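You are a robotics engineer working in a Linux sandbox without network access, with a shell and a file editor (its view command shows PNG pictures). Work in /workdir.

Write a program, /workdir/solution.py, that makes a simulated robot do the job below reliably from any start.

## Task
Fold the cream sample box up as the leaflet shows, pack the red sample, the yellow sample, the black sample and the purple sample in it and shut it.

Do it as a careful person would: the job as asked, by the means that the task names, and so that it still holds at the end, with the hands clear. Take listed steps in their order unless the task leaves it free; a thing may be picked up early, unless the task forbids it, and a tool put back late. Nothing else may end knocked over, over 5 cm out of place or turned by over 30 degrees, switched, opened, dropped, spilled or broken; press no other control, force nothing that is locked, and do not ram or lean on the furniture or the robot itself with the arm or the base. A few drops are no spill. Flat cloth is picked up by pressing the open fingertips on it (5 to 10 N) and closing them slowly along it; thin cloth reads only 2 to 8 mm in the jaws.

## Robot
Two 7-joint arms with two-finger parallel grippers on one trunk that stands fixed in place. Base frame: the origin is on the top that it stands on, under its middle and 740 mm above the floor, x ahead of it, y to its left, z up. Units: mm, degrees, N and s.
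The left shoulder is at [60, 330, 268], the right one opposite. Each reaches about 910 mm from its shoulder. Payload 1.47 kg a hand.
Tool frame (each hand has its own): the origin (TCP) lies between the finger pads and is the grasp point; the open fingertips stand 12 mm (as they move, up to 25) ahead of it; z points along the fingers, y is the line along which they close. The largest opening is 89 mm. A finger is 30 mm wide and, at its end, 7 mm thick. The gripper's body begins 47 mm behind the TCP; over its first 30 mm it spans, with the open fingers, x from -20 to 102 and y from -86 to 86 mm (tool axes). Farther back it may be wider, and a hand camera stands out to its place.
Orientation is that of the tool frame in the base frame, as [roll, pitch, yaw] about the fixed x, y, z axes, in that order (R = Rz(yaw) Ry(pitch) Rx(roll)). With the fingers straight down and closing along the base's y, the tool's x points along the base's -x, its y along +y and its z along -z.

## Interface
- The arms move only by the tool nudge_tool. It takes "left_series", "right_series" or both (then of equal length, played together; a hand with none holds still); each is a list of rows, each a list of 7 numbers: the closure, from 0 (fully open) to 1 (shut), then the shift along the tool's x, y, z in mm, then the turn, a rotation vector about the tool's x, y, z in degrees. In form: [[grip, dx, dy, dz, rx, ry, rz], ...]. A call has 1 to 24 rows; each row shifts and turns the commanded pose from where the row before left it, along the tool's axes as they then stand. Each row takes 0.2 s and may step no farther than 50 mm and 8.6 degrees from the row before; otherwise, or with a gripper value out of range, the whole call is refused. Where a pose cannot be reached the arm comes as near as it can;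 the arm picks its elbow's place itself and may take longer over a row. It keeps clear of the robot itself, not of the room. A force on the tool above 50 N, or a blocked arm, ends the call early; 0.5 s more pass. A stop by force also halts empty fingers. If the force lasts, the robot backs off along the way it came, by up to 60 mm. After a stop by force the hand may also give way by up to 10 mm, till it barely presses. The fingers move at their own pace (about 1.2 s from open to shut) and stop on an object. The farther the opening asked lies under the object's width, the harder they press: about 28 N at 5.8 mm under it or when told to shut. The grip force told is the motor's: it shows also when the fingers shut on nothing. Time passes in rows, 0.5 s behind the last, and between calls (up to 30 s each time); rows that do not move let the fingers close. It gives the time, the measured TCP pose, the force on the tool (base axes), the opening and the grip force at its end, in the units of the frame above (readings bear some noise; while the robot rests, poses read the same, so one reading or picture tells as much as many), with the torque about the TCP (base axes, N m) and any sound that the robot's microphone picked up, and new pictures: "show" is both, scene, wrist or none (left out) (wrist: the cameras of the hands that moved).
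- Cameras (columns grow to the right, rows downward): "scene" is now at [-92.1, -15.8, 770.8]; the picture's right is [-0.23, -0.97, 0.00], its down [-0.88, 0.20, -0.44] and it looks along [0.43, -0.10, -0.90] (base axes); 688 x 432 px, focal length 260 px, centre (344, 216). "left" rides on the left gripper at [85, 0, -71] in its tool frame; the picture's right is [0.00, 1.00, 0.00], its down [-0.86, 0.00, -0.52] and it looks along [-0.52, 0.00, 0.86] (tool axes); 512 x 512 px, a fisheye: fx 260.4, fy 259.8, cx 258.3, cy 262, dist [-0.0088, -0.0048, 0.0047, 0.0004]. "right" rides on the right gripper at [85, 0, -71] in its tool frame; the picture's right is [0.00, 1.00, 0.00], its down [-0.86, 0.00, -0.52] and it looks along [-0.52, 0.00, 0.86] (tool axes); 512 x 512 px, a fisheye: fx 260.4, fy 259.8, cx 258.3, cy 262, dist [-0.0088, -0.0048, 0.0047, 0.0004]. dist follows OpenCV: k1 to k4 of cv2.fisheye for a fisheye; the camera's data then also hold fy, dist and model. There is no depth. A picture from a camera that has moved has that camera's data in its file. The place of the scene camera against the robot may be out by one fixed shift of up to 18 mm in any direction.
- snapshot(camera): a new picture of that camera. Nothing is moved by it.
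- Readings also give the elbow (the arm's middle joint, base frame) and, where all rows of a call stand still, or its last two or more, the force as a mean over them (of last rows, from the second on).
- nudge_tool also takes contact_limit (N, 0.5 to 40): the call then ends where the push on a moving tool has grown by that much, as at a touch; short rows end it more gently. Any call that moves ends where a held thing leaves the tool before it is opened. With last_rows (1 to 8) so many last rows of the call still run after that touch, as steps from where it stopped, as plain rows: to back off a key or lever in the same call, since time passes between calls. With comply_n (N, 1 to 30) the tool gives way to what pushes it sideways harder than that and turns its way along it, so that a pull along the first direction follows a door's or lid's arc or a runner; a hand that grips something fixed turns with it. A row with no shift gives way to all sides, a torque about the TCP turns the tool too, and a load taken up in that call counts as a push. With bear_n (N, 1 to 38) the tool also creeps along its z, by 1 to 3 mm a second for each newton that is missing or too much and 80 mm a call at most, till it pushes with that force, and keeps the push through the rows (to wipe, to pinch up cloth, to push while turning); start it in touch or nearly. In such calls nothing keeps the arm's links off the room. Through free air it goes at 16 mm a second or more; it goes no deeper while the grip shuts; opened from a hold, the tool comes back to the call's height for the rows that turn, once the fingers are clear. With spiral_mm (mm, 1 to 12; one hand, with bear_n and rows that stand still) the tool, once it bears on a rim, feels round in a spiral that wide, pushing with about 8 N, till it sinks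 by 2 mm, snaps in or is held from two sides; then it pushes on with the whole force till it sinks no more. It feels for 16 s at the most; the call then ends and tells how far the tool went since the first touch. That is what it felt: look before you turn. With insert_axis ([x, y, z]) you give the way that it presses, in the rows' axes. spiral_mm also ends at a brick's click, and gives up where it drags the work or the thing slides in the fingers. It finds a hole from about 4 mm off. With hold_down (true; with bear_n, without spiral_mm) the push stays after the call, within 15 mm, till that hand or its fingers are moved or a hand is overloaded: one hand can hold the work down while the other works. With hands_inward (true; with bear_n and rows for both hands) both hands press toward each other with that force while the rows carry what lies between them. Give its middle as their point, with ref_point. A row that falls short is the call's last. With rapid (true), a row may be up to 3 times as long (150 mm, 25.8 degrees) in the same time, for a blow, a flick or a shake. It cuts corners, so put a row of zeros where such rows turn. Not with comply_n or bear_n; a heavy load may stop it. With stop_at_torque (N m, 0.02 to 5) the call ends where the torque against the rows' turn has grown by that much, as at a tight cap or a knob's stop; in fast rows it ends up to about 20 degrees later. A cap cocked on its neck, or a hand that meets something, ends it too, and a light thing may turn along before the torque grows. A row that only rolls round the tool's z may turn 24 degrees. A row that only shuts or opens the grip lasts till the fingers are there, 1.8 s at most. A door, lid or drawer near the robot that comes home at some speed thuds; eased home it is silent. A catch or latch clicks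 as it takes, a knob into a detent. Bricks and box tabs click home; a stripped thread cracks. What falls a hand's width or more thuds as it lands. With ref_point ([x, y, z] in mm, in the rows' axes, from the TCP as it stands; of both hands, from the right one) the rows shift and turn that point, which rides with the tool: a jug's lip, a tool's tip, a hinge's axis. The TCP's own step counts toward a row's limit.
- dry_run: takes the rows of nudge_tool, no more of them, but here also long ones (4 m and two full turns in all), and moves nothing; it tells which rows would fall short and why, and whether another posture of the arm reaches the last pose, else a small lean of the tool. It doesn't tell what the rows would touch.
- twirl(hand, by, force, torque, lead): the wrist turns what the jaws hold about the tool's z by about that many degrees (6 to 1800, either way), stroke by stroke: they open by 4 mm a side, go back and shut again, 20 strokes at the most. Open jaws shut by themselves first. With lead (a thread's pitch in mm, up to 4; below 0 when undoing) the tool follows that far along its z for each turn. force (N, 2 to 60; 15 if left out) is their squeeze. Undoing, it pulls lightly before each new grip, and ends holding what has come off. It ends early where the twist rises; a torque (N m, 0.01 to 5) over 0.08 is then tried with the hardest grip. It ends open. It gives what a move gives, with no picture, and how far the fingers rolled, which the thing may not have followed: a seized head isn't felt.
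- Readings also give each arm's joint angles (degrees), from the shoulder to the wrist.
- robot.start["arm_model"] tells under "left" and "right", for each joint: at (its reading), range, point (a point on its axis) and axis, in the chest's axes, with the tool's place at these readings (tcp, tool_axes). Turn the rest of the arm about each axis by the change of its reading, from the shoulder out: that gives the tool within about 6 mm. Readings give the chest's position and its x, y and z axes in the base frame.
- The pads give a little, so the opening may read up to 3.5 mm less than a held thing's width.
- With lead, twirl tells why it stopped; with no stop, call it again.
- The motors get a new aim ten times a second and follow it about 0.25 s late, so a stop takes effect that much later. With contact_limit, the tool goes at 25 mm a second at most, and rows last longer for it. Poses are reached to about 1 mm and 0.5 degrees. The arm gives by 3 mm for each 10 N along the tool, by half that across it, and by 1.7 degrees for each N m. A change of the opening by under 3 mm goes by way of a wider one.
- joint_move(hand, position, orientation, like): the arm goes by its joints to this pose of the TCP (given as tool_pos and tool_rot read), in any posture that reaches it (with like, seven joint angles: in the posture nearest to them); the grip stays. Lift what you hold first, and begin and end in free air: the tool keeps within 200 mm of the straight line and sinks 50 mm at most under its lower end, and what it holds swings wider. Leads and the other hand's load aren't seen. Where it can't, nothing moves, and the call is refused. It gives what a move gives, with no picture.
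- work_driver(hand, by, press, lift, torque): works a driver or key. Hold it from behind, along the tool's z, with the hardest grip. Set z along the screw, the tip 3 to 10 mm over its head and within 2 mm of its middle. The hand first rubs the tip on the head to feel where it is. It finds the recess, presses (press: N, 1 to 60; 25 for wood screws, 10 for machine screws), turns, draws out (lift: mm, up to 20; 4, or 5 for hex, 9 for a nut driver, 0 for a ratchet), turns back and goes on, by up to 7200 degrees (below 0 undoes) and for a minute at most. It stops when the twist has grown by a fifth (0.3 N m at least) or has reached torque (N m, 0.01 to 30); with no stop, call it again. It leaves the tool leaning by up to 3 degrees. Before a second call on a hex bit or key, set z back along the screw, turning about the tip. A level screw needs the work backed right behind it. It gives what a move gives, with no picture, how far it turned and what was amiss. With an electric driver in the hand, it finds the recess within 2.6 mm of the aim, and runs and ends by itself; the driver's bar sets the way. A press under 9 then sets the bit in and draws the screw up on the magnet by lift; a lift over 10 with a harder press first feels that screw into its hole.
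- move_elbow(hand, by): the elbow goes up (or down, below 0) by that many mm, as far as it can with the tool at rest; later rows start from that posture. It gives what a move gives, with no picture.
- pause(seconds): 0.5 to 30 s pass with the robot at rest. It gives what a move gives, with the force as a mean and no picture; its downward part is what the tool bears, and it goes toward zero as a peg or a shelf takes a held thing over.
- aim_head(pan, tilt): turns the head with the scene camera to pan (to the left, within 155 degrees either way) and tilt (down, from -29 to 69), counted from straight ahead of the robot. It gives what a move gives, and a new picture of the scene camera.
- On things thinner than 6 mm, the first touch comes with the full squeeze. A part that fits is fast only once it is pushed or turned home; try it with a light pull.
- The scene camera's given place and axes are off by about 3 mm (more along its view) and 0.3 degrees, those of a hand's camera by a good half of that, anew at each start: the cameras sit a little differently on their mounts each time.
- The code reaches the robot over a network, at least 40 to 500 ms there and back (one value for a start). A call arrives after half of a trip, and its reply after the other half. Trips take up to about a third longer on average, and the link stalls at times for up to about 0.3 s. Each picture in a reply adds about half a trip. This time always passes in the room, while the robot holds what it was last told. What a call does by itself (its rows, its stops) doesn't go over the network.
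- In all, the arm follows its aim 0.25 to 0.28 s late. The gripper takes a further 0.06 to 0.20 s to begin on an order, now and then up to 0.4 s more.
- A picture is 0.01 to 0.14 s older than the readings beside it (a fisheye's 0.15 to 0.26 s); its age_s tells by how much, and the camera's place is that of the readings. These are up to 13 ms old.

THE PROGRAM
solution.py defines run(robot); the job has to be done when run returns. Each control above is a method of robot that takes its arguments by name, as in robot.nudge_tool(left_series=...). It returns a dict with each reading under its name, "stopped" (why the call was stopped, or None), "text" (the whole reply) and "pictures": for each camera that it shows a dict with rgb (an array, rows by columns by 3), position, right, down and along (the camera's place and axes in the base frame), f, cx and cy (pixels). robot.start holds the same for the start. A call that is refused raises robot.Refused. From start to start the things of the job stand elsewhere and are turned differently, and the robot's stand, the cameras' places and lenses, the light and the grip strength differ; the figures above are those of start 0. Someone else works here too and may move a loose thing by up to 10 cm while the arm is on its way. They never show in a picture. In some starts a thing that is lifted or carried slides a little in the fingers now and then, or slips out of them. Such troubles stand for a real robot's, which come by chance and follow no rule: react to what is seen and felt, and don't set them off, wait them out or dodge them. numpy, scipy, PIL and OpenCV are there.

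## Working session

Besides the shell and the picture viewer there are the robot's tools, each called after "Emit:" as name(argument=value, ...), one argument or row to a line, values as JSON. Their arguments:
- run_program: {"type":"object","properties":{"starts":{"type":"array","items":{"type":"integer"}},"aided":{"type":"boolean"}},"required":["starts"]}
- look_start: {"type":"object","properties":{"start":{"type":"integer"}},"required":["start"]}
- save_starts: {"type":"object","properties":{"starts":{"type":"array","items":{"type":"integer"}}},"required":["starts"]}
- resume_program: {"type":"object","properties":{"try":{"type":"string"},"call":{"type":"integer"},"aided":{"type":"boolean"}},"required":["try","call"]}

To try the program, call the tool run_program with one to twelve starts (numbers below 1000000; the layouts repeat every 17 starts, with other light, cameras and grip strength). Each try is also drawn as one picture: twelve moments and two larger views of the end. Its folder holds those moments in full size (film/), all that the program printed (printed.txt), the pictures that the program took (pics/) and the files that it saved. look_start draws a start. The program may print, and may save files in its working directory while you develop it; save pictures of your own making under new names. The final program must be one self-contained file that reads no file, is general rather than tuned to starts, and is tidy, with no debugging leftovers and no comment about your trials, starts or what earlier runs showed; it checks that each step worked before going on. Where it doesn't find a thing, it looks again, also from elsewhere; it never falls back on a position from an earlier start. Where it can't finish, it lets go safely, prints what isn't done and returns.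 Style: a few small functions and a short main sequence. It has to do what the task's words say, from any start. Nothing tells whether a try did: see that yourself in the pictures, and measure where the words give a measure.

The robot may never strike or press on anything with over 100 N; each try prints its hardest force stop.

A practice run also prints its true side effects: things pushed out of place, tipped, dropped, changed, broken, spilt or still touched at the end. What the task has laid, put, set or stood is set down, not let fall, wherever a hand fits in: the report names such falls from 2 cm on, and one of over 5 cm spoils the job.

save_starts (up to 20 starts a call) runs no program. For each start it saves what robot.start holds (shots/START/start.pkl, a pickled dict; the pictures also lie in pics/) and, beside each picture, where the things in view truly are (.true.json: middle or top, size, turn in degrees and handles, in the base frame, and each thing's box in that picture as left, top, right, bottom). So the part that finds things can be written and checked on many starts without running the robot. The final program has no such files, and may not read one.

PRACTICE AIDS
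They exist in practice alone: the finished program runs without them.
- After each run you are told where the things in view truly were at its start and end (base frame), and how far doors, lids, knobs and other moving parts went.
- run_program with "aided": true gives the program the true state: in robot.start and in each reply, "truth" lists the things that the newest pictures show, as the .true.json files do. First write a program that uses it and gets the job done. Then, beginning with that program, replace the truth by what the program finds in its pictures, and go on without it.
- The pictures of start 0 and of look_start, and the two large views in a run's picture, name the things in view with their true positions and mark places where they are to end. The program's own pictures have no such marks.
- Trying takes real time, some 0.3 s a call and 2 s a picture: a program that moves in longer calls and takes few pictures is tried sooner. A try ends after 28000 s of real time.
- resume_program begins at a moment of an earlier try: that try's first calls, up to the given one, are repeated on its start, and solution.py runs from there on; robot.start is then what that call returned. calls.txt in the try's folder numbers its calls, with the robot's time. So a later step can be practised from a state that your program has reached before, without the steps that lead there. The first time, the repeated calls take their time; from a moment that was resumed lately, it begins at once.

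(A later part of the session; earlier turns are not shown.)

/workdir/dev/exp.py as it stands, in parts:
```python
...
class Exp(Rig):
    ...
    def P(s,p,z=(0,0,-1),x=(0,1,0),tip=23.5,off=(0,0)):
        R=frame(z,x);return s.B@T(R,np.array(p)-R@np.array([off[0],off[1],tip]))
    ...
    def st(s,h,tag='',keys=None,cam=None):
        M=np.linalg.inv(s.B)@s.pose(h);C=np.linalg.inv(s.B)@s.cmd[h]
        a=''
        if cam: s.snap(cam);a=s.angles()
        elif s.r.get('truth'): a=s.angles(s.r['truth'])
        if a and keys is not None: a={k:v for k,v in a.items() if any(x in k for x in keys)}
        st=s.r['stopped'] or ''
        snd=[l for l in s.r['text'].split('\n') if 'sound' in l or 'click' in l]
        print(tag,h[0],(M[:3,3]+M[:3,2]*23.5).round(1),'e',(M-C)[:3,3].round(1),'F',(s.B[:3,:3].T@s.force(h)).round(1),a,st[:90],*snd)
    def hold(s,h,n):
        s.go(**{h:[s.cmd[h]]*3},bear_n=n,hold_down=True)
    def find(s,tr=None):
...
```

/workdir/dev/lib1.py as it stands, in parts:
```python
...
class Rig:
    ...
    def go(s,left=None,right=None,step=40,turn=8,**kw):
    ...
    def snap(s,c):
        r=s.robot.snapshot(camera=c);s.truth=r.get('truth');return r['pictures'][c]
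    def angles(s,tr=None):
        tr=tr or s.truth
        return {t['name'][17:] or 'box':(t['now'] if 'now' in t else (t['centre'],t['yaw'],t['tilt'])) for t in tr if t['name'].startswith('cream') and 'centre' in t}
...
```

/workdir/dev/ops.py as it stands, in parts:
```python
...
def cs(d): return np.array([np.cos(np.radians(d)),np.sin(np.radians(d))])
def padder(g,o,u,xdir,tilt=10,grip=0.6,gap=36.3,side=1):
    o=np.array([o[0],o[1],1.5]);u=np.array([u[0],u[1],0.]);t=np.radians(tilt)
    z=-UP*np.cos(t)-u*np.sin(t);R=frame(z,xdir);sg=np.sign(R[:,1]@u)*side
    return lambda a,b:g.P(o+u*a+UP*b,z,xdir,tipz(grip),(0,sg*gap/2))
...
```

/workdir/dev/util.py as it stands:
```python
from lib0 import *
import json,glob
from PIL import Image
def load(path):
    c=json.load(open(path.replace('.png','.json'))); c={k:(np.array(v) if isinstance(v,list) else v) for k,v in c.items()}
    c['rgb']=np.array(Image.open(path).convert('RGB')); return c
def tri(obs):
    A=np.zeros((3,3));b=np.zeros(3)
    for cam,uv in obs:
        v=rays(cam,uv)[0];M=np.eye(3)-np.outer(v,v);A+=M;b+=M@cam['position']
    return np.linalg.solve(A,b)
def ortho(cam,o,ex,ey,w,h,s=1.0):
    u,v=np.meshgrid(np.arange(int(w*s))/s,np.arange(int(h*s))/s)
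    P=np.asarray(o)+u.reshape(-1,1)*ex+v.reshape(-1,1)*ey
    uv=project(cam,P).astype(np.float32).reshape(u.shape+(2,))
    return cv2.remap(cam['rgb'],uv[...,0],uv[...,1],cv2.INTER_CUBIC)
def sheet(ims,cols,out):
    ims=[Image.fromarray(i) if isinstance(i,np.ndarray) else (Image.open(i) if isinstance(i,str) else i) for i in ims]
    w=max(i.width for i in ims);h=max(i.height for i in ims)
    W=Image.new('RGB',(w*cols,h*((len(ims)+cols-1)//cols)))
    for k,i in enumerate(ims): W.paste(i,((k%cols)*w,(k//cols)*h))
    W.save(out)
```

Emit:
resume_program(
  try="021_start7",
  call=71,
  aided=true,
)

```text
start 7: the program ran to its end; ended at 202 s after 27 calls; force stops 0; side effects: sample box is still touched; picture: runs/022_start7/film.png
truly, at the start (base frame, mm): cream sample box middle [163.0, 130.0, 2.0], turned -98.0 degrees; red sample middle [189.0, -238.0, 18.0], turned -11.0 degrees; cream sample box inside top [165.0, 130.0, 3.0], turned -98.0 degrees; yellow sample middle [264.0, -252.0, 18.0], turned -11.0 degrees; black sample middle [203.0, -163.0, 18.0], turned -11.0 degrees; purple sample middle [278.0, -177.0, 18.0], turned -11.0 degrees; blue work t-shirt middle [592.0, -533.0, 48.0], its own corners (two of the hem, then the upper outer ends) [[498.0, -541.0, 8.0], [602.0, -513.0, 6.0], [512.0, -662.0, 16.0], [523.0, -473.0, 5.0]], the middle of its top edge [703.0, -565.0, 8.0], 12% lying open; cream sample box lid flap middle [413.0, 94.0, 2.0], turned to 0.0 degrees (shut 90.0, open 0.0); cream sample box right lid wing middle [324.0, 8.0, 2.0], turned to 0.0 degrees (shut 90.0, open 0.0); cream sample box lid middle [335.0, 106.0, 2.0], turned to -0.0 degrees (shut 90.0, open 0.0); white laundry tub middle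 [600.0, -555.0, 45.0], turned -90.0 degrees; cream sample box left lid wing middle [351.0, 203.0, 2.0], turned to 0.0 degrees (shut 90.0, open 0.0); cream sample box right back ear middle [236.0, 10.0, 2.0], turned to 0.0 degrees (shut 90.0, open 0.0); cream sample box back wall middle [252.0, 118.0, 2.0], turned to -0.0 degrees (shut 90.0, open 0.0); cream sample box left back ear middle [266.0, 225.0, 2.0], turned to 0.0 degrees (shut 90.0, open 0.0); folded blue work t-shirt middle [189.0, -564.0, 29.0], turned -89.0 degrees
truly, at the end (base frame, mm): cream sample box middle [301.0, 70.0, 2.0], turned -94.0 degrees; red sample middle [189.0, -238.0, 18.0], turned -11.0 degrees; cream sample box inside top [303.0, 69.0, 3.0], turned -94.0 degrees; yellow sample middle [264.0, -252.0, 18.0], turned -11.0 degrees; black sample middle [203.0, -163.0, 18.0], turned -11.0 degrees; purple sample middle [278.0, -177.0, 18.0], turned -11.0 degrees; cream sample box right side middle [294.0, -20.0, 24.0], turned to 82.7 degrees (shut 90.0, open 0.0); cream sample box left front ear middle [237.0, 137.0, 28.0], turned to 79.1 degrees (shut 90.0, open 0.0); cream sample box right front ear middle [229.0, 13.0, 27.0], turned to 81.2 degrees (shut 90.0, open 0.0); cream sample box right back ear middle [379.0, -38.0, 22.0], turned to -28.3 degrees (shut 90.0, open 0.0); cream sample box back wall middle [390.0, 63.0, 2.0], turned to 0.1 degrees (shut 90.0, open 0.0); cream sample box front wall middle [212.0, 76.0, 2.0], turned to 0.0 degrees (shut 90.0, open 0.0); cream sample box wall top middle [186.0, 78.0, 2.0], turned to -0.0 degrees (shut 90.0, open 0.0); cream sample box inner wall middle [161.0, 80.0, 2.0], turned to -0.0 degrees (shut 90.0, open 0.0); cream sample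 box left side middle [308.0, 159.0, 24.0], turned to 81.3 degrees (shut 90.0, open 0.0); cream sample box right lid wing middle [469.0, -42.0, 2.0], turned to 0.1 degrees (shut 90.0, open 0.0)
truly, parts that move: cream sample box lid flap turns from 90 (shut) to 0 (open) degrees: 0 at the start, 0 to 0 on the way, 0 at the end; cream sample box right lid wing turns from 90 (shut) to 0 (open) degrees: 0 at the start, 0 to 0.1 on the way, 0.1 at the end; cream sample box lid turns from 90 (shut) to 0 (open) degrees: -0 at the start, -0.1 to -0 on the way, -0.1 at the end; cream sample box left lid wing turns from 90 (shut) to 0 (open) degrees: 0 at the start, 0 to 0.1 on the way, 0.1 at the end; cream sample box right back ear turns from 90 (shut) to 0 (open) degrees: 0 at the start, -56.7 to 0.3 on the way, -28.3 at the end; cream sample box back wall turns from 90 (shut) to 0 (open) degrees: -0 at the start, -0 to 0.1 on the way, 0.1 at the end; cream sample box left back ear turns from 90 (shut) to 0 (open) degrees: 0 at the start, -31 to 0 on the way, -30.9 at the end; cream sample box left side turns from 90 (shut) to 0 (open) degrees: 86.7 at the start, 81.3 to 87.1 on the way, 81.3 at the end
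max r [37.7  0.3 20.1] e [0.5 0.2 2.9] F [ 4.  -2.   7.8] {'right side': 154.0, 'right front ear': -56.7} 
rest r [89.1  0.8 70. ] e [0. 0. 0.] F [-0.6  0.2 -0.6] {'right side': 90.1, 'right front ear': -28.3} 
ear30 r [  82.1 -104.9   13.4] e [0. 0. 0.] F [0.7 0.3 0.2] {'box': ([300.0, 66.0, 2.0], -94.0, 0), 'right front ear': 25.5, 'right side': 91.0} 
earmax r [ 49.  -45.9  14.6] e [ 0.  -0.4  0. ] F [-0.1 -0.5  0.3] {'box': ([300.0, 66.0, 2.0], -94.0, 0), 'right front ear': 139.8, 'right side': 84.1} 
earrest r [ 62.2 -98.   68.9] e [0. 0. 0.] F [ 0.2 -0.3  0.2] {'box': ([300.0, 66.0, 2.0], -94.0, 0), 'right front ear': 81.2, 'right side': 82.7} 
ear30 l [ -81.6 -103.2   13.7] e [0. 0. 0.] F [-1.3 -0.7  0.4] {'box': ([301.0, 69.0, 2.0], -94.0, 0), 'left front ear': 32.4, 'left side': 87.1} 
earmax l [-49.6 -45.5  15.2] e [ 0.  -0.3  0. ] F [-0.1 -0.2 -0.3] {'box': ([301.0, 70.0, 2.0], -94.0, 0), 'left front ear': 136.2, 'left side': 82.9} 
earrest l [-63.3 -98.4  68.4] e [0. 0. 0.] F [-0.9  0.7 -0.1] {'box': ([301.0, 70.0, 2.0], -94.0, 0), 'left front ear': 79.1, 'left side': 81.3}
```

```bash
cd /workdir/dev; tail -1 ../runs/022_start7/calls.txt
cat >> ops.py <<'E'
def grip_for(gap): return (40.15-np.degrees(np.arcsin((gap/2-9)/55)))/48.7
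def chain(t1,t2,r,off=0):
    a=t1+t2
    return 45*cs(t1)+6.8*cs(t1+t2/2)+r*cs(a)+off*cs(a-90)
FK=['box','wall','front ear','side']
def front_lift(g,h,xdir):
    Q=padder(g,(0,-66.5),(0,-1),xdir,7)
    g.go(**{h:[(Q(103,40),0.6)]});g.go(**{h:[Q(103,4)]},step=20)
    path=[Q(103,-1.2),Q(96,-1.2)]+[Q(*(chain(s,1.4*s,44.7-np.interp(s,[0,6,15,38],[4,6,6,12]),1.3))) for s in(0,2,4,7,10,14,18,23,28,33,38)]
    g.go(**{h:path},step=7);g.st(h,'lift',FK,cam=h)
    g.go(**{h:[Q(*chain(a,b,r,1.5)) for a,b,r in((50,55,30),(65,55,28),(80,55,28),(90,65,28),(92,90,28),(92,110,28))]},step=8)
    g.r=g.robot.pause(seconds=3);g.st(h,'over',FK,cam=h)
    g.go(**{h:[Q(*chain(a,b,r,1.5)) for a,b,r in((90,80,28),(70,60,28),(45,40,28))]+[Q(60,110)]},step=20);g.st(h,'rest',FK,cam=h)
def front_roll(g,h,xdir):
    def I(p,gap,tilt):
        gr=grip_for(gap+2);return (padder(g,(0,-66.5),(0,-1),xdir,tilt,gr,gap+7,side=-1)(*p),gr)
    g.go(**{h:[I((62,110),42,15)]});g.go(**{h:[I((62,62),42,15)]},step=20)
    g.go(**{h:[I(chain(a,b,r,5),42,15) for a,b,r in((45,50,28),(65,55,28),(85,62,28),(92,75,28),(92,90,27))]},step=8);g.st(h,'flat',FK,cam=h)
    g.go(**{h:[I(chain(91,b,r,5),gap,t) for b,r,gap,t in((105,27,40,13),(120,27,36,10),(135,28,30,7),(150,30,24,4),(162,33,18,2))]},step=5);g.st(h,'down',FK,cam=h)
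    M=g.P((0,-63,14),(0,0,-1),xdir)
    g.go(**{h:[(M,grip_for(12)),(None,1),(None,1),(None,1)]},step=5);g.st(h,'pinch',FK,cam=h)
    print(g.r[h+'_finger_gap'])
    g.go(**{h:[(None,0.6),(None,0.6),(None,0.6),g.P((0,-63,80),(0,0,-1),xdir)]},step=20);g.st(h,'free',FK,cam=h)
E
cat > t1.py <<'E'
def run(robot):
    g=Exp(robot);g.snap('left');g.find(g.truth);P=g.P
    g.go(right=[P((58,10,80),(-0.2,0,-1))])
    g.go(left=[P((-90,-30,80),(0.2,0,-1))],right=[P((90,-120,90),(0,0.12,-1),(-1,1,0)),P((0,-150,60),(0,0.12,-1),(-1,0,0))])
    g.go(left=[P((-50,42,80),(0.1,-0.2,-1)),P((0,42,40),(0.05,-0.2,-1))]);g.go(left=[P((0,42,5),(0.05,-0.2,-1))],step=20);g.hold('left',15)
    front_lift(g,'right',(-1,0,0))
    front_roll(g,'right',(-1,0,0))
E
./mk
```

```text
98 201.3 s snapshot
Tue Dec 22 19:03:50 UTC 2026
```

Emit:
resume_program(
  try="022_start7",
  call=98,
  aided=true,
)

```text
start 7: the program ran to its end; ended at 247 s after 25 calls; force stops 0; side effects: sample box is still touched; picture: runs/023_start7/film.png
truly, at the start (base frame, mm): cream sample box middle [163.0, 130.0, 2.0], turned -98.0 degrees; red sample middle [189.0, -238.0, 18.0], turned -11.0 degrees; cream sample box inside top [165.0, 130.0, 3.0], turned -98.0 degrees; yellow sample middle [264.0, -252.0, 18.0], turned -11.0 degrees; black sample middle [203.0, -163.0, 18.0], turned -11.0 degrees; purple sample middle [278.0, -177.0, 18.0], turned -11.0 degrees; blue work t-shirt middle [592.0, -533.0, 48.0], its own corners (two of the hem, then the upper outer ends) [[498.0, -541.0, 8.0], [602.0, -513.0, 6.0], [512.0, -662.0, 16.0], [523.0, -473.0, 5.0]], the middle of its top edge [703.0, -565.0, 8.0], 12% lying open; cream sample box lid flap middle [413.0, 94.0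, 2.0], turned to 0.0 degrees (shut 90.0, open 0.0); cream sample box right lid wing middle [324.0, 8.0, 2.0], turned to 0.0 degrees (shut 90.0, open 0.0); cream sample box lid middle [335.0, 106.0, 2.0], turned to -0.0 degrees (shut 90.0, open 0.0); white laundry tub middle [600.0, -555.0, 45.0], turned -90.0 degrees; cream sample box left lid wing middle [351.0, 203.0, 2.0], turned to 0.0 degrees (shut 90.0, open 0.0); cream sample box right back ear middle [236.0, 10.0, 2.0], turned to 0.0 degrees (shut 90.0, open 0.0); cream sample box back wall middle [252.0, 118.0, 2.0], turned to -0.0 degrees (shut 90.0, open 0.0); cream sample box left back ear middle [266.0, 225.0, 2.0], turned to 0.0 degrees (shut 90.0, open 0.0); folded blue work t-shirt middle [189.0, -564.0, 29.0], turned -89.0 degrees
truly, at the end (base frame, mm): cream sample box middle [303.0, 67.0, 1.0], turned -94.0 degrees; red sample middle [189.0, -238.0, 18.0], turned -11.0 degrees; cream sample box inside top [304.0, 67.0, 3.0], turned -94.0 degrees; yellow sample middle [264.0, -252.0, 18.0], turned -11.0 degrees; black sample middle [203.0, -163.0, 18.0], turned -11.0 degrees; purple sample middle [278.0, -177.0, 18.0], turned -11.0 degrees; cream sample box back wall middle [392.0, 60.0, 2.0], turned to 0.3 degrees (shut 90.0, open 0.0); cream sample box left front ear middle [239.0, 134.0, 28.0], turned to 78.9 degrees (shut 90.0, open 0.0); cream sample box right front ear middle [230.0, 11.0, 27.0], turned to 81.0 degrees (shut 90.0, open 0.0); cream sample box left side middle [310.0, 157.0, 24.0], turned to 81.3 degrees (shut 90.0, open 0.0); cream sample box right side middle [296.0, -22.0, 24.0], turned to 82.7 degrees (shut 90.0, open 0.0); cream sample box front wall middle [214.0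, 74.0, 2.0], turned to 0.5 degrees (shut 90.0, open 0.0); cream sample box left back ear middle [395.0, 163.0, 22.0], turned to -30.9 degrees (shut 90.0, open 0.0); cream sample box right back ear middle [380.0, -41.0, 22.0], turned to -28.3 degrees (shut 90.0, open 0.0); cream sample box wall top middle [188.0, 76.0, 2.0], turned to -0.4 degrees (shut 90.0, open 0.0); cream sample box inner wall middle [162.0, 78.0, 2.0], turned to -0.4 degrees (shut 90.0, open 0.0)
truly, parts that move: cream sample box lid flap turns from 90 (shut) to 0 (open) degrees: 0 at the start, 0 to 0 on the way, 0 at the end; cream sample box right lid wing turns from 90 (shut) to 0 (open) degrees: 0 at the start, 0 to 0.1 on the way, 0.1 at the end; cream sample box lid turns from 90 (shut) to 0 (open) degrees: -0 at the start, -0.4 to -0 on the way, -0.4 at the end; cream sample box left lid wing turns from 90 (shut) to 0 (open) degrees: 0 at the start, 0 to 0.1 on the way, 0.1 at the end; cream sample box right back ear turns from 90 (shut) to 0 (open) degrees: 0 at the start, -56.7 to 0.3 on the way, -28.3 at the end; cream sample box back wall turns from 90 (shut) to 0 (open) degrees: -0 at the start, -0 to 0.4 on the way, 0.3 at the end; cream sample box left back ear turns from 90 (shut) to 0 (open) degrees: 0 at the start, -30.9 to 0 on the way, -30.9 at the end; cream sample box left side turns from 90 (shut) to 0 (open) degrees: 85.1 at the start, 81.3 to 87.1 on the way, 81.3 at the end
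lift r [  1.3 -86.8  70.9] e [0. 0. 0.] F [ 0.2 -0.2  0.4] {'box': ([301.0, 68.0, 2.0], -94.0, 0), 'back wall': 0.2, 'front wall': 0.6, 'left front ear': 79.0, 'right front ear': 81.1, 'wall top': -0.4, 'left side': 81.3, 'right side': 82.7, 'inner wall': -0.4} 
over r [ -9.9 -24.3  59. ] e [ -9.1 -11.5  14.9] F [  3.9 -25.   24.4] {'box': ([305.0, 68.0, 1.0], -94.0, 0), 'back wall': 0.4, 'left front ear': 78.9, 'right front ear': 81.0, 'front wall': 0.7, 'left side': 81.3, 'right side': 82.7, 'wall top': -0.4} 
rest r [   0.7 -108.4  114.1] e [0. 0. 0.] F [-0.9 -0.7  0.3] {'box': ([304.0, 67.0, 2.0], -94.0, 0), 'back wall': 0.3, 'left side': 81.3, 'right side': 82.7, 'left front ear': 78.9, 'right front ear': 81.0, 'wall top': -0.4, 'inner wall': -0.4} 
flat r [  0.2 -56.4  49.3] e [0. 0. 0.] F [ 0.1 -0.3  0.1] {'box': ([303.0, 67.0, 1.0], -94.0, 0), 'back wall': 0.3, 'left front ear': 78.9, 'front wall': 0.5, 'right front ear': 81.0, 'wall top': -0.4, 'left side': 81.3, 'right side': 82.7, 'inner wall': -0.4} 
down r [ -0.6 -56.9  18.6] e [0. 0. 0.] F [0.8 0.7 0.4] {'box': ([303.0, 67.0, 1.0], -94.0, 0), 'front wall': 0.5, 'back wall': 0.3, 'left front ear': 78.9, 'right front ear': 81.0, 'wall top': -0.4, 'inner wall': -0.4, 'left side': 81.3, 'right side': 82.7} 
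pinch r [  0.2 -63.3  13.5] e [0. 0. 0.] F [-0.7 -0.7  0.8] {'box': ([303.0, 67.0, 1.0], -94.0, 0), 'front wall': 0.5, 'back wall': 0.3, 'wall top': -0.4, 'left front ear': 78.9, 'right front ear': 81.0, 'inner wall': -0.4, 'left side': 81.3, 'right side': 82.7} 
0.1
free r [ -0.5 -63.6  79.9] e [0. 0. 0.] F [ 0.3 -0.9 -0.3] {'box': ([303.0, 67.0, 1.0], -94.0, 0), 'back wall': 0.3, 'left front ear': 78.9, 'right front ear': 81.0, 'left side': 81.3, 'right side': 82.7, 'front wall': 0.5, 'wall top': -0.4, 'inner wall': -0.4}
```

```bash
cd /workdir; cat runs/023*/printed.txt; grep -E "STOP=[^N]|click|sound|short" runs/023*/log.txt
```

```text
lift r [  1.3 -86.8  70.9] e [0. 0. 0.] F [ 0.2 -0.2  0.4] {'box': ([301.0, 68.0, 2.0], -94.0, 0), 'back wall': 0.2, 'front wall': 0.6, 'left front ear': 79.0, 'right front ear': 81.1, 'wall top': -0.4, 'left side': 81.3, 'right side': 82.7, 'inner wall': -0.4} 
over r [ -9.9 -24.3  59. ] e [ -9.1 -11.5  14.9] F [  3.9 -25.   24.4] {'box': ([305.0, 68.0, 1.0], -94.0, 0), 'back wall': 0.4, 'left front ear': 78.9, 'right front ear': 81.0, 'front wall': 0.7, 'left side': 81.3, 'right side': 82.7, 'wall top': -0.4} 
rest r [   0.7 -108.4  114.1] e [0. 0. 0.] F [-0.9 -0.7  0.3] {'box': ([304.0, 67.0, 2.0], -94.0, 0), 'back wall': 0.3, 'left side': 81.3, 'right side': 82.7, 'left front ear': 78.9, 'right front ear': 81.0, 'wall top': -0.4, 'inner wall': -0.4} 
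flat r [  0.2 -56.4  49.3] e [0. 0. 0.] F [ 0.1 -0.3  0.1] {'box': ([303.0, 67.0, 1.0], -94.0, 0), 'back wall': 0.3, 'left front ear': 78.9, 'front wall': 0.5, 'right front ear': 81.0, 'wall top': -0.4, 'left side': 81.3, 'right side': 82.7, 'inner wall': -0.4} 
down r [ -0.6 -56.9  18.6] e [0. 0. 0.] F [0.8 0.7 0.4] {'box': ([303.0, 67.0, 1.0], -94.0, 0), 'front wall': 0.5, 'back wall': 0.3, 'left front ear': 78.9, 'right front ear': 81.0, 'wall top': -0.4, 'inner wall': -0.4, 'left side': 81.3, 'right side': 82.7} 
pinch r [  0.2 -63.3  13.5] e [0. 0. 0.] F [-0.7 -0.7  0.8] {'box': ([303.0, 67.0, 1.0], -94.0, 0), 'front wall': 0.5, 'back wall': 0.3, 'wall top': -0.4, 'left front ear': 78.9, 'right front ear': 81.0, 'inner wall': -0.4, 'left side': 81.3, 'right side': 82.7} 
0.1
free r [ -0.5 -63.6  79.9] e [0. 0. 0.] F [ 0.3 -0.9 -0.3] {'box': ([303.0, 67.0, 1.0], -94.0, 0), 'back wall': 0.3, 'left front ear': 78.9, 'right front ear': 81.0, 'left side': 81.3, 'right side': 82.7, 'front wall': 0.5, 'wall top': -0.4, 'inner wall': -0.4} 
```

```bash
cd /workdir/dev; sed -n 99,106p ../runs/023_start7/calls.txt; python3 - <<'E'
s=open('ops.py').read()
a=s.index('def front_lift');b=s.index('def front_roll')
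s=s[:a]+'''def front_lift(g,h,xdir):
    gap=58;gr=grip_for(gap+2)
    def Q(a,b,tilt=None):
        t=np.degrees(np.arcsin((0.5-b)/gap)) if tilt is None else tilt
        return (padder(g,(0,-66.5),(0,-1),xdir,t,gr,gap)(a,b),gr)
    g.go(**{h:[Q(103,40,2)]});g.go(**{h:[Q(103,4,2)]},step=20)
    g.go(**{h:[Q(103,-2,2.7)]},step=4);g.st(h,'down',FK,cam=h)
    path=[Q(96,-2,2.7),Q(92.5,-1.8,2.5),Q(91,0),Q(90,3),Q(89,7),Q(87.5,11)]
    g.go(**{h:path},step=7);g.st(h,'lift0',FK,cam=h)
    path=[Q(*chain(s,t,40,1.3),tl) for s,t,tl in((3,22,-8),(7,28,-5),(12,34,0),(18,40,4),(25,46,7),(32,52,7))]
    g.go(**{h:path},step=7);g.st(h,'lift',FK,cam=h)
    g.go(**{h:[Q(*chain(a,b,r,1.5),7) for a,b,r in((42,55,32),(52,55,28),(65,55,28),(80,55,28),(92,55,28))]},step=8)
    g.r=g.robot.pause(seconds=2);g.st(h,'over',FK,cam=h)
    g.go(**{h:[Q(*chain(a,b,r,1.5),7) for a,b,r in((70,45,28),(45,20,28))]+[Q(65,110,7)]},step=20);g.st(h,'rest',FK,cam=h)
'''+s[b:]
s=s.replace("FK=['box','wall','front ear','side']","FK=['box','front','side','wall top','inner']")
open('ops.py','w').write(s)
s=open('exp.py').read()
s=s.replace("a={k:v for k,v in a.items() if any(x in k for x in keys)}","a=' '.join(f\"{''.join(w[0] for w in k.split())}={v}\" for k,v in sorted(a.items()) if any(x in k for x in keys))")
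open('exp.py','w').write(s)
E
cat > t1.py <<'E'
def run(robot):
    g=Exp(robot);g.snap('right');g.find(g.truth);P=g.P
    g.go(left=[P((0,50,30),(0.05,-0.3,-1))]);g.go(left=[P((0,50,5),(0.05,-0.3,-1))],step=20);g.hold('left',15)
    front_lift(g,'right',(-1,0,0))
    if g.angles().get('front wall',0)>20: front_roll(g,'right',(-1,0,0))
E
./mk
```

```text
99 201.7 s snapshot
100 203.1 s nudge_tool
101 206.2 s nudge_tool
102 208.8 s nudge_tool
103 210.0 s nudge_tool
104 211.4 s nudge_tool
105 212.9 s nudge_tool
106 214.1 s nudge_tool
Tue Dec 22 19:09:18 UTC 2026
```

Emit:
resume_program(
  try="023_start7",
  call=102,
  aided=true,
)

```text
start 7: the program ran to its end; ended at 233 s after 17 calls; force stops 0; side effects: sample box is still touched; picture: runs/024_start7/film.png
truly, at the start (base frame, mm): cream sample box middle [163.0, 130.0, 2.0], turned -98.0 degrees; red sample middle [189.0, -238.0, 18.0], turned -11.0 degrees; cream sample box inside top [165.0, 130.0, 3.0], turned -98.0 degrees; yellow sample middle [264.0, -252.0, 18.0], turned -11.0 degrees; black sample middle [203.0, -163.0, 18.0], turned -11.0 degrees; purple sample middle [278.0, -177.0, 18.0], turned -11.0 degrees; blue work t-shirt middle [592.0, -533.0, 48.0], its own corners (two of the hem, then the upper outer ends) [[498.0, -541.0, 8.0], [602.0, -513.0, 6.0], [512.0, -662.0, 16.0], [523.0, -473.0, 5.0]], the middle of its top edge [703.0, -565.0, 8.0], 12% lying open; cream sample box lid flap middle [413.0, 94.0, 2.0], turned to 0.0 degrees (shut 90.0, open 0.0); cream sample box right lid wing middle [324.0, 8.0, 2.0], turned to 0.0 degrees (shut 90.0, open 0.0); cream sample box lid middle [335.0, 106.0, 2.0], turned to -0.0 degrees (shut 90.0, open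 0.0); white laundry tub middle [600.0, -555.0, 45.0], turned -90.0 degrees; cream sample box left lid wing middle [351.0, 203.0, 2.0], turned to 0.0 degrees (shut 90.0, open 0.0); cream sample box right back ear middle [236.0, 10.0, 2.0], turned to 0.0 degrees (shut 90.0, open 0.0); cream sample box back wall middle [252.0, 118.0, 2.0], turned to -0.0 degrees (shut 90.0, open 0.0); cream sample box left back ear middle [266.0, 225.0, 2.0], turned to 0.0 degrees (shut 90.0, open 0.0); folded blue work t-shirt middle [189.0, -564.0, 29.0], turned -89.0 degrees
truly, at the end (base frame, mm): cream sample box middle [303.0, 67.0, 1.0], turned -94.0 degrees; red sample middle [189.0, -238.0, 18.0], turned -11.0 degrees; cream sample box inside top [305.0, 67.0, 3.0], turned -94.0 degrees; yellow sample middle [264.0, -252.0, 18.0], turned -11.0 degrees; black sample middle [203.0, -163.0, 18.0], turned -11.0 degrees; purple sample middle [278.0, -177.0, 18.0], turned -11.0 degrees; cream sample box back wall middle [392.0, 60.0, 2.0], turned to 0.3 degrees (shut 90.0, open 0.0); cream sample box left side middle [310.0, 157.0, 24.0], turned to 81.3 degrees (shut 90.0, open 0.0); cream sample box left back ear middle [396.0, 163.0, 22.0], turned to -30.9 degrees (shut 90.0, open 0.0); cream sample box right side middle [297.0, -22.0, 24.0], turned to 82.7 degrees (shut 90.0, open 0.0); cream sample box right back ear middle [381.0, -40.0, 22.0], turned to -28.3 degrees (shut 90.0, open 0.0); cream sample box lid middle [476.0, 54.0, 2.0], turned to -0.1 degrees (shut 90.0, open 0.0); cream sample box left front ear middle [239.0, 134.0, 28.0], turned to 79.0 degrees (shut 90.0, open 0.0); cream sample box right front ear middle [231.0, 11.0, 27.0], turned to 81.1 degrees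 (shut 90.0, open 0.0); cream sample box wall top middle [188.0, 75.0, 2.0], turned to 0.2 degrees (shut 90.0, open 0.0); cream sample box front wall middle [214.0, 73.0, 2.0], turned to -0.0 degrees (shut 90.0, open 0.0)
truly, parts that move: cream sample box lid flap turns from 90 (shut) to 0 (open) degrees: 0 at the start, 0 to 0 on the way, 0 at the end; cream sample box right lid wing turns from 90 (shut) to 0 (open) degrees: 0 at the start, 0 to 0.1 on the way, 0.1 at the end; cream sample box lid turns from 90 (shut) to 0 (open) degrees: -0 at the start, -0.1 to -0 on the way, -0.1 at the end; cream sample box left lid wing turns from 90 (shut) to 0 (open) degrees: 0 at the start, 0 to 0.1 on the way, 0.1 at the end; cream sample box right back ear turns from 90 (shut) to 0 (open) degrees: 0 at the start, -28.3 to 0 on the way, -28.3 at the end; cream sample box back wall turns from 90 (shut) to 0 (open) degrees: -0 at the start, -0 to 0.3 on the way, 0.3 at the end; cream sample box left back ear turns from 90 (shut) to 0 (open) degrees: 0 at the start, -30.9 to 0 on the way, -30.9 at the end; cream sample box right side turns from 90 (shut) to 0 (open) degrees: 82.7 at the start, 82.7 to 82.7 on the way, 82.7 at the end
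down r [  -1.  -140.9   -0.4] e [-1.  -0.4  1.5] F [ 1.4 -0.7  4.1] b=([301.0, 68.0, 1.0], -94.0, 0) fw=-0.1 iw=-0.0 lfe=79.0 ls=81.3 rfe=81.1 rs=82.7 wt=0.2 
lift0 r [  -1.1 -128.7    5.3] e [-1.  -2.7  0.7] F [ 0.3 -7.6  5.5] b=([303.0, 67.0, 1.0], -94.0, 0) fw=-0.1 iw=7.5 lfe=79.0 ls=81.3 rfe=81.1 rs=82.7 wt=7.9 
lift r [  -1.4 -128.4   12.1] e [0. 0. 0.] F [-0.6 -0.2  1.6] b=([303.0, 67.0, 1.0], -94.0, 0) fw=-0.0 iw=0.4 lfe=79.0 ls=81.3 rfe=81.1 rs=82.7 wt=0.2 stopped in row 4 (right hand): the held thing left the tool; the commanded pose is now the
over r [ -1.  -14.7  72.8] e [-0.9 -5.8  2.9] F [  2.  -13.2   7.3] b=([303.0, 67.0, 1.0], -94.0, 0) fw=-0.0 lfe=79.0 ls=81.3 rfe=81.1 rs=82.7 wt=0.2 
rest r [   1.7 -102.4  112.2] e [0. 0. 0.] F [ 0.  -0.4  0.9] b=([303.0, 67.0, 1.0], -94.0, 0) fw=-0.0 lfe=79.0 ls=81.3 rfe=81.1 rs=82.7 wt=0.2
```

```bash
cd /workdir; grep -E "STOP=[^N]|click|sound|short" runs/024*/log.txt
```

```text
#11 nudge_tool {'right_series': 15} t=221.5 STOP=stopped in row 4 (right hand): the held thing left the tool; the commanded pose is now the measured one
```

```bash
cd /workdir/dev; python3 - <<'E'
s=open('ops.py').read()
a=s.index('def front_lift');b=s.index('def front_roll')
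s=s[:a]+'''def front_lift(g,h,xdir):
    gap=50;gr=grip_for(gap+2)
    def Q(a,b,tilt=None):
        t=np.degrees(np.arcsin((1.5-b)/gap)) if tilt is None else tilt
        return (padder(g,(0,-66.5),(0,-1),xdir,t,gr,gap)(a,b),gr)
    g.go(**{h:[Q(103,40,2)]});g.go(**{h:[Q(103,4,2)]},step=20)
    path=[Q(103,-2,4),Q(96,-2,4),Q(93,-1.8,4)]+[Q(*((48.5,-1.3)+(48-i)*cs(a)),t) for a,i,t in((4,5,0.5),(8,6,-2.5),(14,6.5,-3),(20,7,-2),(28,7.5,0),(36,7.5,2),(45,7.5,4),(55,7.5,7))]
    g.go(**{h:path},step=7);g.st(h,'lift',FK,cam=h)
    g.go(**{h:[Q(*chain(a,b,r,1.5),7) for a,b,r in((10,58,36),(20,58,33),(30,58,30),(42,55,28),(52,55,28),(65,52,28),(80,45,28),(92,35,28))]},step=8)
    g.r=g.robot.pause(seconds=2);g.st(h,'over',FK,cam=h)
    g.go(**{h:[Q(*chain(a,b,r,1.5),7) for a,b,r in((70,35,28),(45,20,28))]+[Q(65,110,7)]},step=20);g.st(h,'rest',FK,cam=h)
'''+s[b:]
open('ops.py','w').write(s)
E
sed -i "s/g.hold('left',15)/g.hold('left',28)/" t1.py
./mk
```

```text
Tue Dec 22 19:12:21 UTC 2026
```

Emit:
resume_program(
  try="023_start7",
  call=102,
  aided=true,
)

```text
start 7: the program ran to its end; ended at 230 s after 13 calls; force stops 0; side effects: sample box is still touched; picture: runs/025_start7/film.png
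truly, at the start (base frame, mm): cream sample box middle [163.0, 130.0, 2.0], turned -98.0 degrees; red sample middle [189.0, -238.0, 18.0], turned -11.0 degrees; cream sample box inside top [165.0, 130.0, 3.0], turned -98.0 degrees; yellow sample middle [264.0, -252.0, 18.0], turned -11.0 degrees; black sample middle [203.0, -163.0, 18.0], turned -11.0 degrees; purple sample middle [278.0, -177.0, 18.0], turned -11.0 degrees; blue work t-shirt middle [592.0, -533.0, 48.0], its own corners (two of the hem, then the upper outer ends) [[498.0, -541.0, 8.0], [602.0, -513.0, 6.0], [512.0, -662.0, 16.0], [523.0, -473.0, 5.0]], the middle of its top edge [703.0, -565.0, 8.0], 12% lying open; cream sample box lid flap middle [413.0, 94.0, 2.0], turned to 0.0 degrees (shut 90.0, open 0.0); cream sample box right lid wing middle [324.0, 8.0, 2.0], turned to 0.0 degrees (shut 90.0, open 0.0); cream sample box lid middle [335.0, 106.0, 2.0], turned to -0.0 degrees (shut 90.0, open 0.0); white laundry tub middle [600.0, -555.0, 45.0], turned -90.0 degrees; cream sample box left lid wing middle [351.0, 203.0, 2.0], turned to 0.0 degrees (shut 90.0, open 0.0); cream sample box right back ear middle [236.0, 10.0, 2.0], turned to 0.0 degrees (shut 90.0, open 0.0); cream sample box back wall middle [252.0, 118.0, 2.0], turned to -0.0 degrees (shut 90.0, open 0.0); cream sample box left back ear middle [266.0, 225.0, 2.0], turned to 0.0 degrees (shut 90.0, open 0.0); folded blue work t-shirt middle [189.0, -564.0, 29.0], turned -89.0 degrees
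truly, at the end (base frame, mm): cream sample box middle [303.0, 66.0, 1.0], turned -95.0 degrees; red sample middle [189.0, -238.0, 18.0], turned -11.0 degrees; cream sample box inside top [305.0, 66.0, 3.0], turned -95.0 degrees; yellow sample middle [264.0, -252.0, 18.0], turned -11.0 degrees; black sample middle [203.0, -163.0, 18.0], turned -11.0 degrees; purple sample middle [278.0, -177.0, 18.0], turned -11.0 degrees; cream sample box back wall middle [392.0, 59.0, 1.0], turned to 0.3 degrees (shut 90.0, open 0.0); cream sample box left side middle [310.0, 156.0, 24.0], turned to 81.3 degrees (shut 90.0, open 0.0); cream sample box left back ear middle [396.0, 162.0, 22.0], turned to -30.9 degrees (shut 90.0, open 0.0); cream sample box right side middle [296.0, -23.0, 24.0], turned to 82.7 degrees (shut 90.0, open 0.0); cream sample box right back ear middle [380.0, -42.0, 22.0], turned to -28.3 degrees (shut 90.0, open 0.0); cream sample box lid middle [476.0, 52.0, 2.0], turned to -0.2 degrees (shut 90.0, open 0.0); cream sample box left front ear middle [240.0, 134.0, 28.0], turned to 79.0 degrees (shut 90.0, open 0.0); cream sample box inner wall middle [164.0, 77.0, 8.0], turned to 3.9 degrees (shut 90.0, open 0.0); cream sample box right front ear middle [231.0, 10.0, 27.0], turned to 81.1 degrees (shut 90.0, open 0.0); cream sample box wall top middle [188.0, 75.0, 2.0], turned to 8.9 degrees (shut 90.0, open 0.0)
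truly, parts that move: cream sample box lid flap turns from 90 (shut) to 0 (open) degrees: 0 at the start, 0 to 0 on the way, 0 at the end; cream sample box right lid wing turns from 90 (shut) to 0 (open) degrees: 0 at the start, 0 to 0.1 on the way, 0.1 at the end; cream sample box lid turns from 90 (shut) to 0 (open) degrees: -0 at the start, -0.2 to -0 on the way, -0.2 at the end; cream sample box left lid wing turns from 90 (shut) to 0 (open) degrees: 0 at the start, 0 to 0.1 on the way, 0.1 at the end; cream sample box right back ear turns from 90 (shut) to 0 (open) degrees: 0 at the start, -28.3 to 0 on the way, -28.3 at the end; cream sample box back wall turns from 90 (shut) to 0 (open) degrees: -0 at the start, -0 to 0.3 on the way, 0.3 at the end; cream sample box left back ear turns from 90 (shut) to 0 (open) degrees: 0 at the start, -30.9 to 0 on the way, -30.9 at the end; cream sample box right side turns from 90 (shut) to 0 (open) degrees: 82.7 at the start, 82.7 to 82.7 on the way, 82.7 at the end
lift r [  -0.6 -118.8   35.2] e [-0.5 -5.3  0.1] F [  1.6 -11.3   5.7] b=([303.0, 66.0, 1.0], -94.0, 0) fw=-0.1 iw=19.9 lfe=79.0 ls=81.3 rfe=81.1 rs=82.7 wt=25.2 
over r [ -1.1 -22.5  76.9] e [-1.  -0.6 -1.1] F [ 1.4 -4.   0.7] b=([303.0, 66.0, 1.0], -95.0, 0) fw=0.3 lfe=79.0 ls=81.3 rfe=81.1 rs=82.7 wt=8.9 
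rest r [  -0.4 -105.2  112.5] e [0. 0. 0.] F [0.6 0.5 0. ] b=([303.0, 66.0, 1.0], -95.0, 0) iw=3.9 lfe=79.0 ls=81.3 rfe=81.1 rs=82.7 wt=8.9
```

```bash
cd /workdir; grep -E "STOP=[^N]|click|sound|short" runs/025*/log.txt
```

```text
(no output)
```

```bash
cd /workdir/dev
python3 - <<'E'
s=open('ops.py').read()
a=s.index("    g.go(**{h:[Q(*chain(a,b,r,1.5),7) for a,b,r in((10,58,36)");b=s.index('def front_roll')
s=s[:a]+'''    g.go(**{h:[Q(60,35,7),Q(45,36,7)]},step=6);g.st(h,'mid',FK,cam=h)
    g.go(**{h:[Q(25,42,7),Q(-1,44,7)]},step=8)
    g.r=g.robot.pause(seconds=2);g.st(h,'over',FK,cam=h)
    g.go(**{h:[Q(50,44,7),Q(55,110,7)]},step=20);g.st(h,'rest',FK,cam=h)
'''+s[b:]
open('ops.py','w').write(s)
E
./mk
```

```text
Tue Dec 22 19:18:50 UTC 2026
```

Emit:
resume_program(
  try="023_start7",
  call=102,
  aided=true,
)

```text
start 7: the program ran to its end; ended at 230 s after 15 calls; force stops 1, the hardest at 50 N; side effects: sample box is still touched; picture: runs/026_start7/film.png
truly, at the start (base frame, mm): cream sample box middle [163.0, 130.0, 2.0], turned -98.0 degrees; red sample middle [189.0, -238.0, 18.0], turned -11.0 degrees; cream sample box inside top [165.0, 130.0, 3.0], turned -98.0 degrees; yellow sample middle [264.0, -252.0, 18.0], turned -11.0 degrees; black sample middle [203.0, -163.0, 18.0], turned -11.0 degrees; purple sample middle [278.0, -177.0, 18.0], turned -11.0 degrees; blue work t-shirt middle [592.0, -533.0, 48.0], its own corners (two of the hem, then the upper outer ends) [[498.0, -541.0, 8.0], [602.0, -513.0, 6.0], [512.0, -662.0, 16.0], [523.0, -473.0, 5.0]], the middle of its top edge [703.0, -565.0, 8.0], 12% lying open; cream sample box lid flap middle [413.0, 94.0, 2.0], turned to 0.0 degrees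 (shut 90.0, open 0.0); cream sample box right lid wing middle [324.0, 8.0, 2.0], turned to 0.0 degrees (shut 90.0, open 0.0); cream sample box lid middle [335.0, 106.0, 2.0], turned to -0.0 degrees (shut 90.0, open 0.0); white laundry tub middle [600.0, -555.0, 45.0], turned -90.0 degrees; cream sample box left lid wing middle [351.0, 203.0, 2.0], turned to 0.0 degrees (shut 90.0, open 0.0); cream sample box right back ear middle [236.0, 10.0, 2.0], turned to 0.0 degrees (shut 90.0, open 0.0); cream sample box back wall middle [252.0, 118.0, 2.0], turned to -0.0 degrees (shut 90.0, open 0.0); cream sample box left back ear middle [266.0, 225.0, 2.0], turned to 0.0 degrees (shut 90.0, open 0.0); folded blue work t-shirt middle [189.0, -564.0, 29.0], turned -89.0 degrees
truly, at the end (base frame, mm): cream sample box middle [333.0, 64.0, 2.0], turned -95.0 degrees; red sample middle [189.0, -238.0, 18.0], turned -11.0 degrees; cream sample box inside top [334.0, 63.0, 3.0], turned -95.0 degrees; yellow sample middle [264.0, -252.0, 18.0], turned -11.0 degrees; black sample middle [203.0, -163.0, 18.0], turned -11.0 degrees; purple sample middle [278.0, -177.0, 18.0], turned -11.0 degrees; cream sample box back wall middle [422.0, 56.0, 2.0], turned to 0.0 degrees (shut 90.0, open 0.0); cream sample box left side middle [340.0, 153.0, 24.0], turned to 81.4 degrees (shut 90.0, open 0.0); cream sample box right side middle [326.0, -26.0, 24.0], turned to 82.7 degrees (shut 90.0, open 0.0); cream sample box left front ear middle [269.0, 131.0, 28.0], turned to 78.6 degrees (shut 90.0, open 0.0); cream sample box right front ear middle [260.0, 8.0, 27.0], turned to 80.7 degrees (shut 90.0, open 0.0); cream sample box inner wall middle [205.0, 74.0, 23.0], turned to 51.4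 degrees (shut 90.0, open 0.0); cream sample box left back ear middle [426.0, 159.0, 22.0], turned to -30.6 degrees (shut 90.0, open 0.0); cream sample box front wall middle [244.0, 71.0, 2.0], turned to 1.1 degrees (shut 90.0, open 0.0); cream sample box right back ear middle [410.0, -44.0, 22.0], turned to -28.3 degrees (shut 90.0, open 0.0); cream sample box wall top middle [218.0, 73.0, 3.0], turned to 10.1 degrees (shut 90.0, open 0.0)
truly, parts that move: cream sample box lid flap turns from 90 (shut) to 0 (open) degrees: 0 at the start, 0 to 0 on the way, 0 at the end; cream sample box right lid wing turns from 90 (shut) to 0 (open) degrees: 0 at the start, 0 to 0.1 on the way, 0.1 at the end; cream sample box lid turns from 90 (shut) to 0 (open) degrees: -0 at the start, -0 to -0 on the way, -0 at the end; cream sample box left lid wing turns from 90 (shut) to 0 (open) degrees: 0 at the start, 0 to 0.1 on the way, 0.1 at the end; cream sample box right back ear turns from 90 (shut) to 0 (open) degrees: 0 at the start, -28.3 to 0 on the way, -28.3 at the end; cream sample box back wall turns from 90 (shut) to 0 (open) degrees: -0 at the start, -0 to 0.3 on the way, 0 at the end; cream sample box left back ear turns from 90 (shut) to 0 (open) degrees: 0 at the start, -30.9 to 0 on the way, -30.6 at the end; cream sample box right side turns from 90 (shut) to 0 (open) degrees: 82.7 at the start, 82.7 to 82.7 on the way, 82.7 at the end
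lift r [  -0.6 -118.8   35.2] e [-0.5 -5.3  0.1] F [  1.6 -11.3   5.7] b=([303.0, 66.0, 1.0], -94.0, 0) fw=-0.1 iw=19.9 lfe=79.0 ls=81.3 rfe=81.1 rs=82.7 wt=25.2 
mid r [ -0.7 -97.3  44.6] e [0. 0. 0.] F [ 1.  -0.7  0.1] b=([318.0, 65.0, 2.0], -94.0, 0) fw=4.8 iw=43.7 lfe=78.8 ls=81.4 rfe=80.9 rs=82.7 wt=13.2 stopped in row 6 (right hand): the force on the tool passed its limit at 50 N (the reading
over r [ -0.6 -40.3  47.7] e [-0.6  0.2  0.4] F [ 0.6 -1.8  2. ] b=([333.0, 64.0, 2.0], -95.0, 0) fw=4.9 iw=93.4 lfe=78.6 ls=81.4 rfe=80.7 rs=82.7 wt=20.8 
rest r [ -0.4 -96.9 114.1] e [0. 0. 0.] F [-0.4  0.3  0.3] b=([333.0, 64.0, 2.0], -95.0, 0) fw=1.1 iw=51.4 lfe=78.6 ls=81.4 rfe=80.7 rs=82.7 wt=10.1
```

```bash
cd /workdir; grep -E "STOP=[^N]|click|sound|short" $(ls -d runs/* | tail -1)/log.txt
```

```text
#9 nudge_tool {'right_series': 6} t=221.3 STOP=stopped in row 6 (right hand): the force on the tool passed its limit at 50 N (the readings are from after the stop); the commanded pose is now the measured one
```

```bash
cd /workdir; ls runs/026_start7/pics | grep png; python3 - <<'E'
import sys,glob;sys.path.insert(0,'dev')
from util import *
f=sorted(glob.glob('runs/026_start7/pics/*right.png'))[1:4]
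sheet([Image.open(x).crop((60,200,460,480)).resize((600,420)) for x in f],3,'/tmp/a.png')
E
sed -n '/^#7/,/^#10/p' runs/026_start7/log.txt | cut -c1-260
```

```text
134_right.png
142_right.png
144_right.png
148_right.png
150_right.png
#7 nudge_tool {'right_series': 12} t=218.8 STOP=None
    l [358.1, 63.8, 29.6] [177.0, 15.5, -5.0] F[2.3, 3.9, 27.2] g0.0 q[142.0, -59.8, -102.2, 129.0, -54.3, 64.0, 70.6]
    r [179.2, 78.7, 58.6] [173.8, -0.1, 86.1] F[-11.4, -0.7, 5.7] g51.7 q[56.8, 9.0, 18.4, 138.6, -16.5, 32.7, 2.8]
    | right joints allow a turn about the tool's z of: [180.0, -210.0]
#8 snapshot {'camera': 'right'} t=None STOP=None
#9 nudge_tool {'right_series': 6} t=221.3 STOP=stopped in row 6 (right hand): the force on the tool passed its limit at 50 N (the readings are from after the stop); the commanded pose is now the measured one
    l [358.5, 63.6, 30.2] [177.0, 15.3, -5.0] F[0.7, 1.6, 3.1] g0.0 q[142.0, -59.5, -102.2, 129.0, -54.2, 63.8, 70.6]
    r [201.0, 77.3, 68.0] [174.5, 0.2, 86.1] F[-0.8, -0.9, 0.1] g48.4 q[54.5, 8.4, 17.9, 137.2, -14.1, 34.5, -2.3]
    | right joints allow a turn about the tool's z of: [180.0, -200.0]
    | stops so far: 1, the hardest at 50 N
    | stopped in row 6 (right hand): the force on the tool passed its limit at 50 N (the readings are from after the stop); the commanded pose is now the measured one
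#10 snapshot {'camera': 'right'} t=None STOP=None
```

View /tmp/a.png

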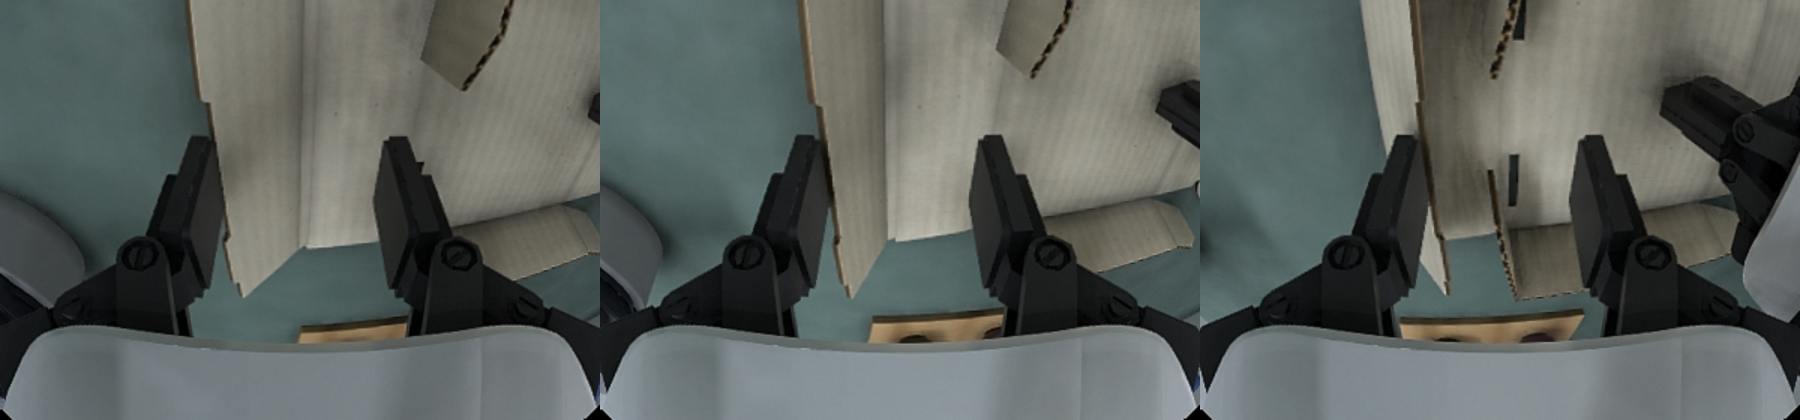

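```bash
cd /workdir/dev
python3 - <<'E'
s=open('ops.py').read()
a=s.index('def front_lift');b=s.index('def front_roll')
s=s[:a]+'''def front_lift(g,h,xdir):
    def Q(a,b,t,gap=50):
        gr=grip_for(gap+2)
        return (padder(g,(0,-66.5),(0,-1),xdir,t,gr,gap)(a,b),gr)
    g.go(**{h:[Q(103,40,2)]});g.go(**{h:[Q(103,4,2)]},step=20)
    path=[Q(103,-2,4),Q(96,-2,4),Q(93,-1.8,4)]+[Q(*((48.5,-1.3)+(48-i)*cs(a)),t) for a,i,t in((4,5,0.5),(8,6,-2.5),(14,6.5,-3),(20,7,-2),(28,7.5,0),(36,7.5,2),(45,7.5,4),(55,7.5,7),(65,7.5,7),(75,8,7),(85,9,7))]
    g.go(**{h:path},step=8);g.st(h,'lift',FK,cam=h)
    g.go(**{h:[Q(*chain(a,b,r,1.5),7,gp) for a,b,r,gp in((8,82,36,46),(20,78,35,42),(35,72,34,38),(50,66,33,34))]},step=8);g.st(h,'mid',FK,cam=h)
    g.go(**{h:[Q(*chain(a,b,r,1.5),7,gp) for a,b,r,gp in((65,62,32,30),(80,58,32,26),(90,55,32,22))]},step=8)
    g.r=g.robot.pause(seconds=2);g.st(h,'over',FK,cam=h)
    g.go(**{h:[Q(*chain(a,b,32,1.5),7,22) for a,b in((70,45),(45,30))]+[Q(55,115,7,22)]},step=20);g.st(h,'rest',FK,cam=h)
'''+s[b:]
open('ops.py','w').write(s)
E
./mk
```

```text
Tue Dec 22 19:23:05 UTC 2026
```

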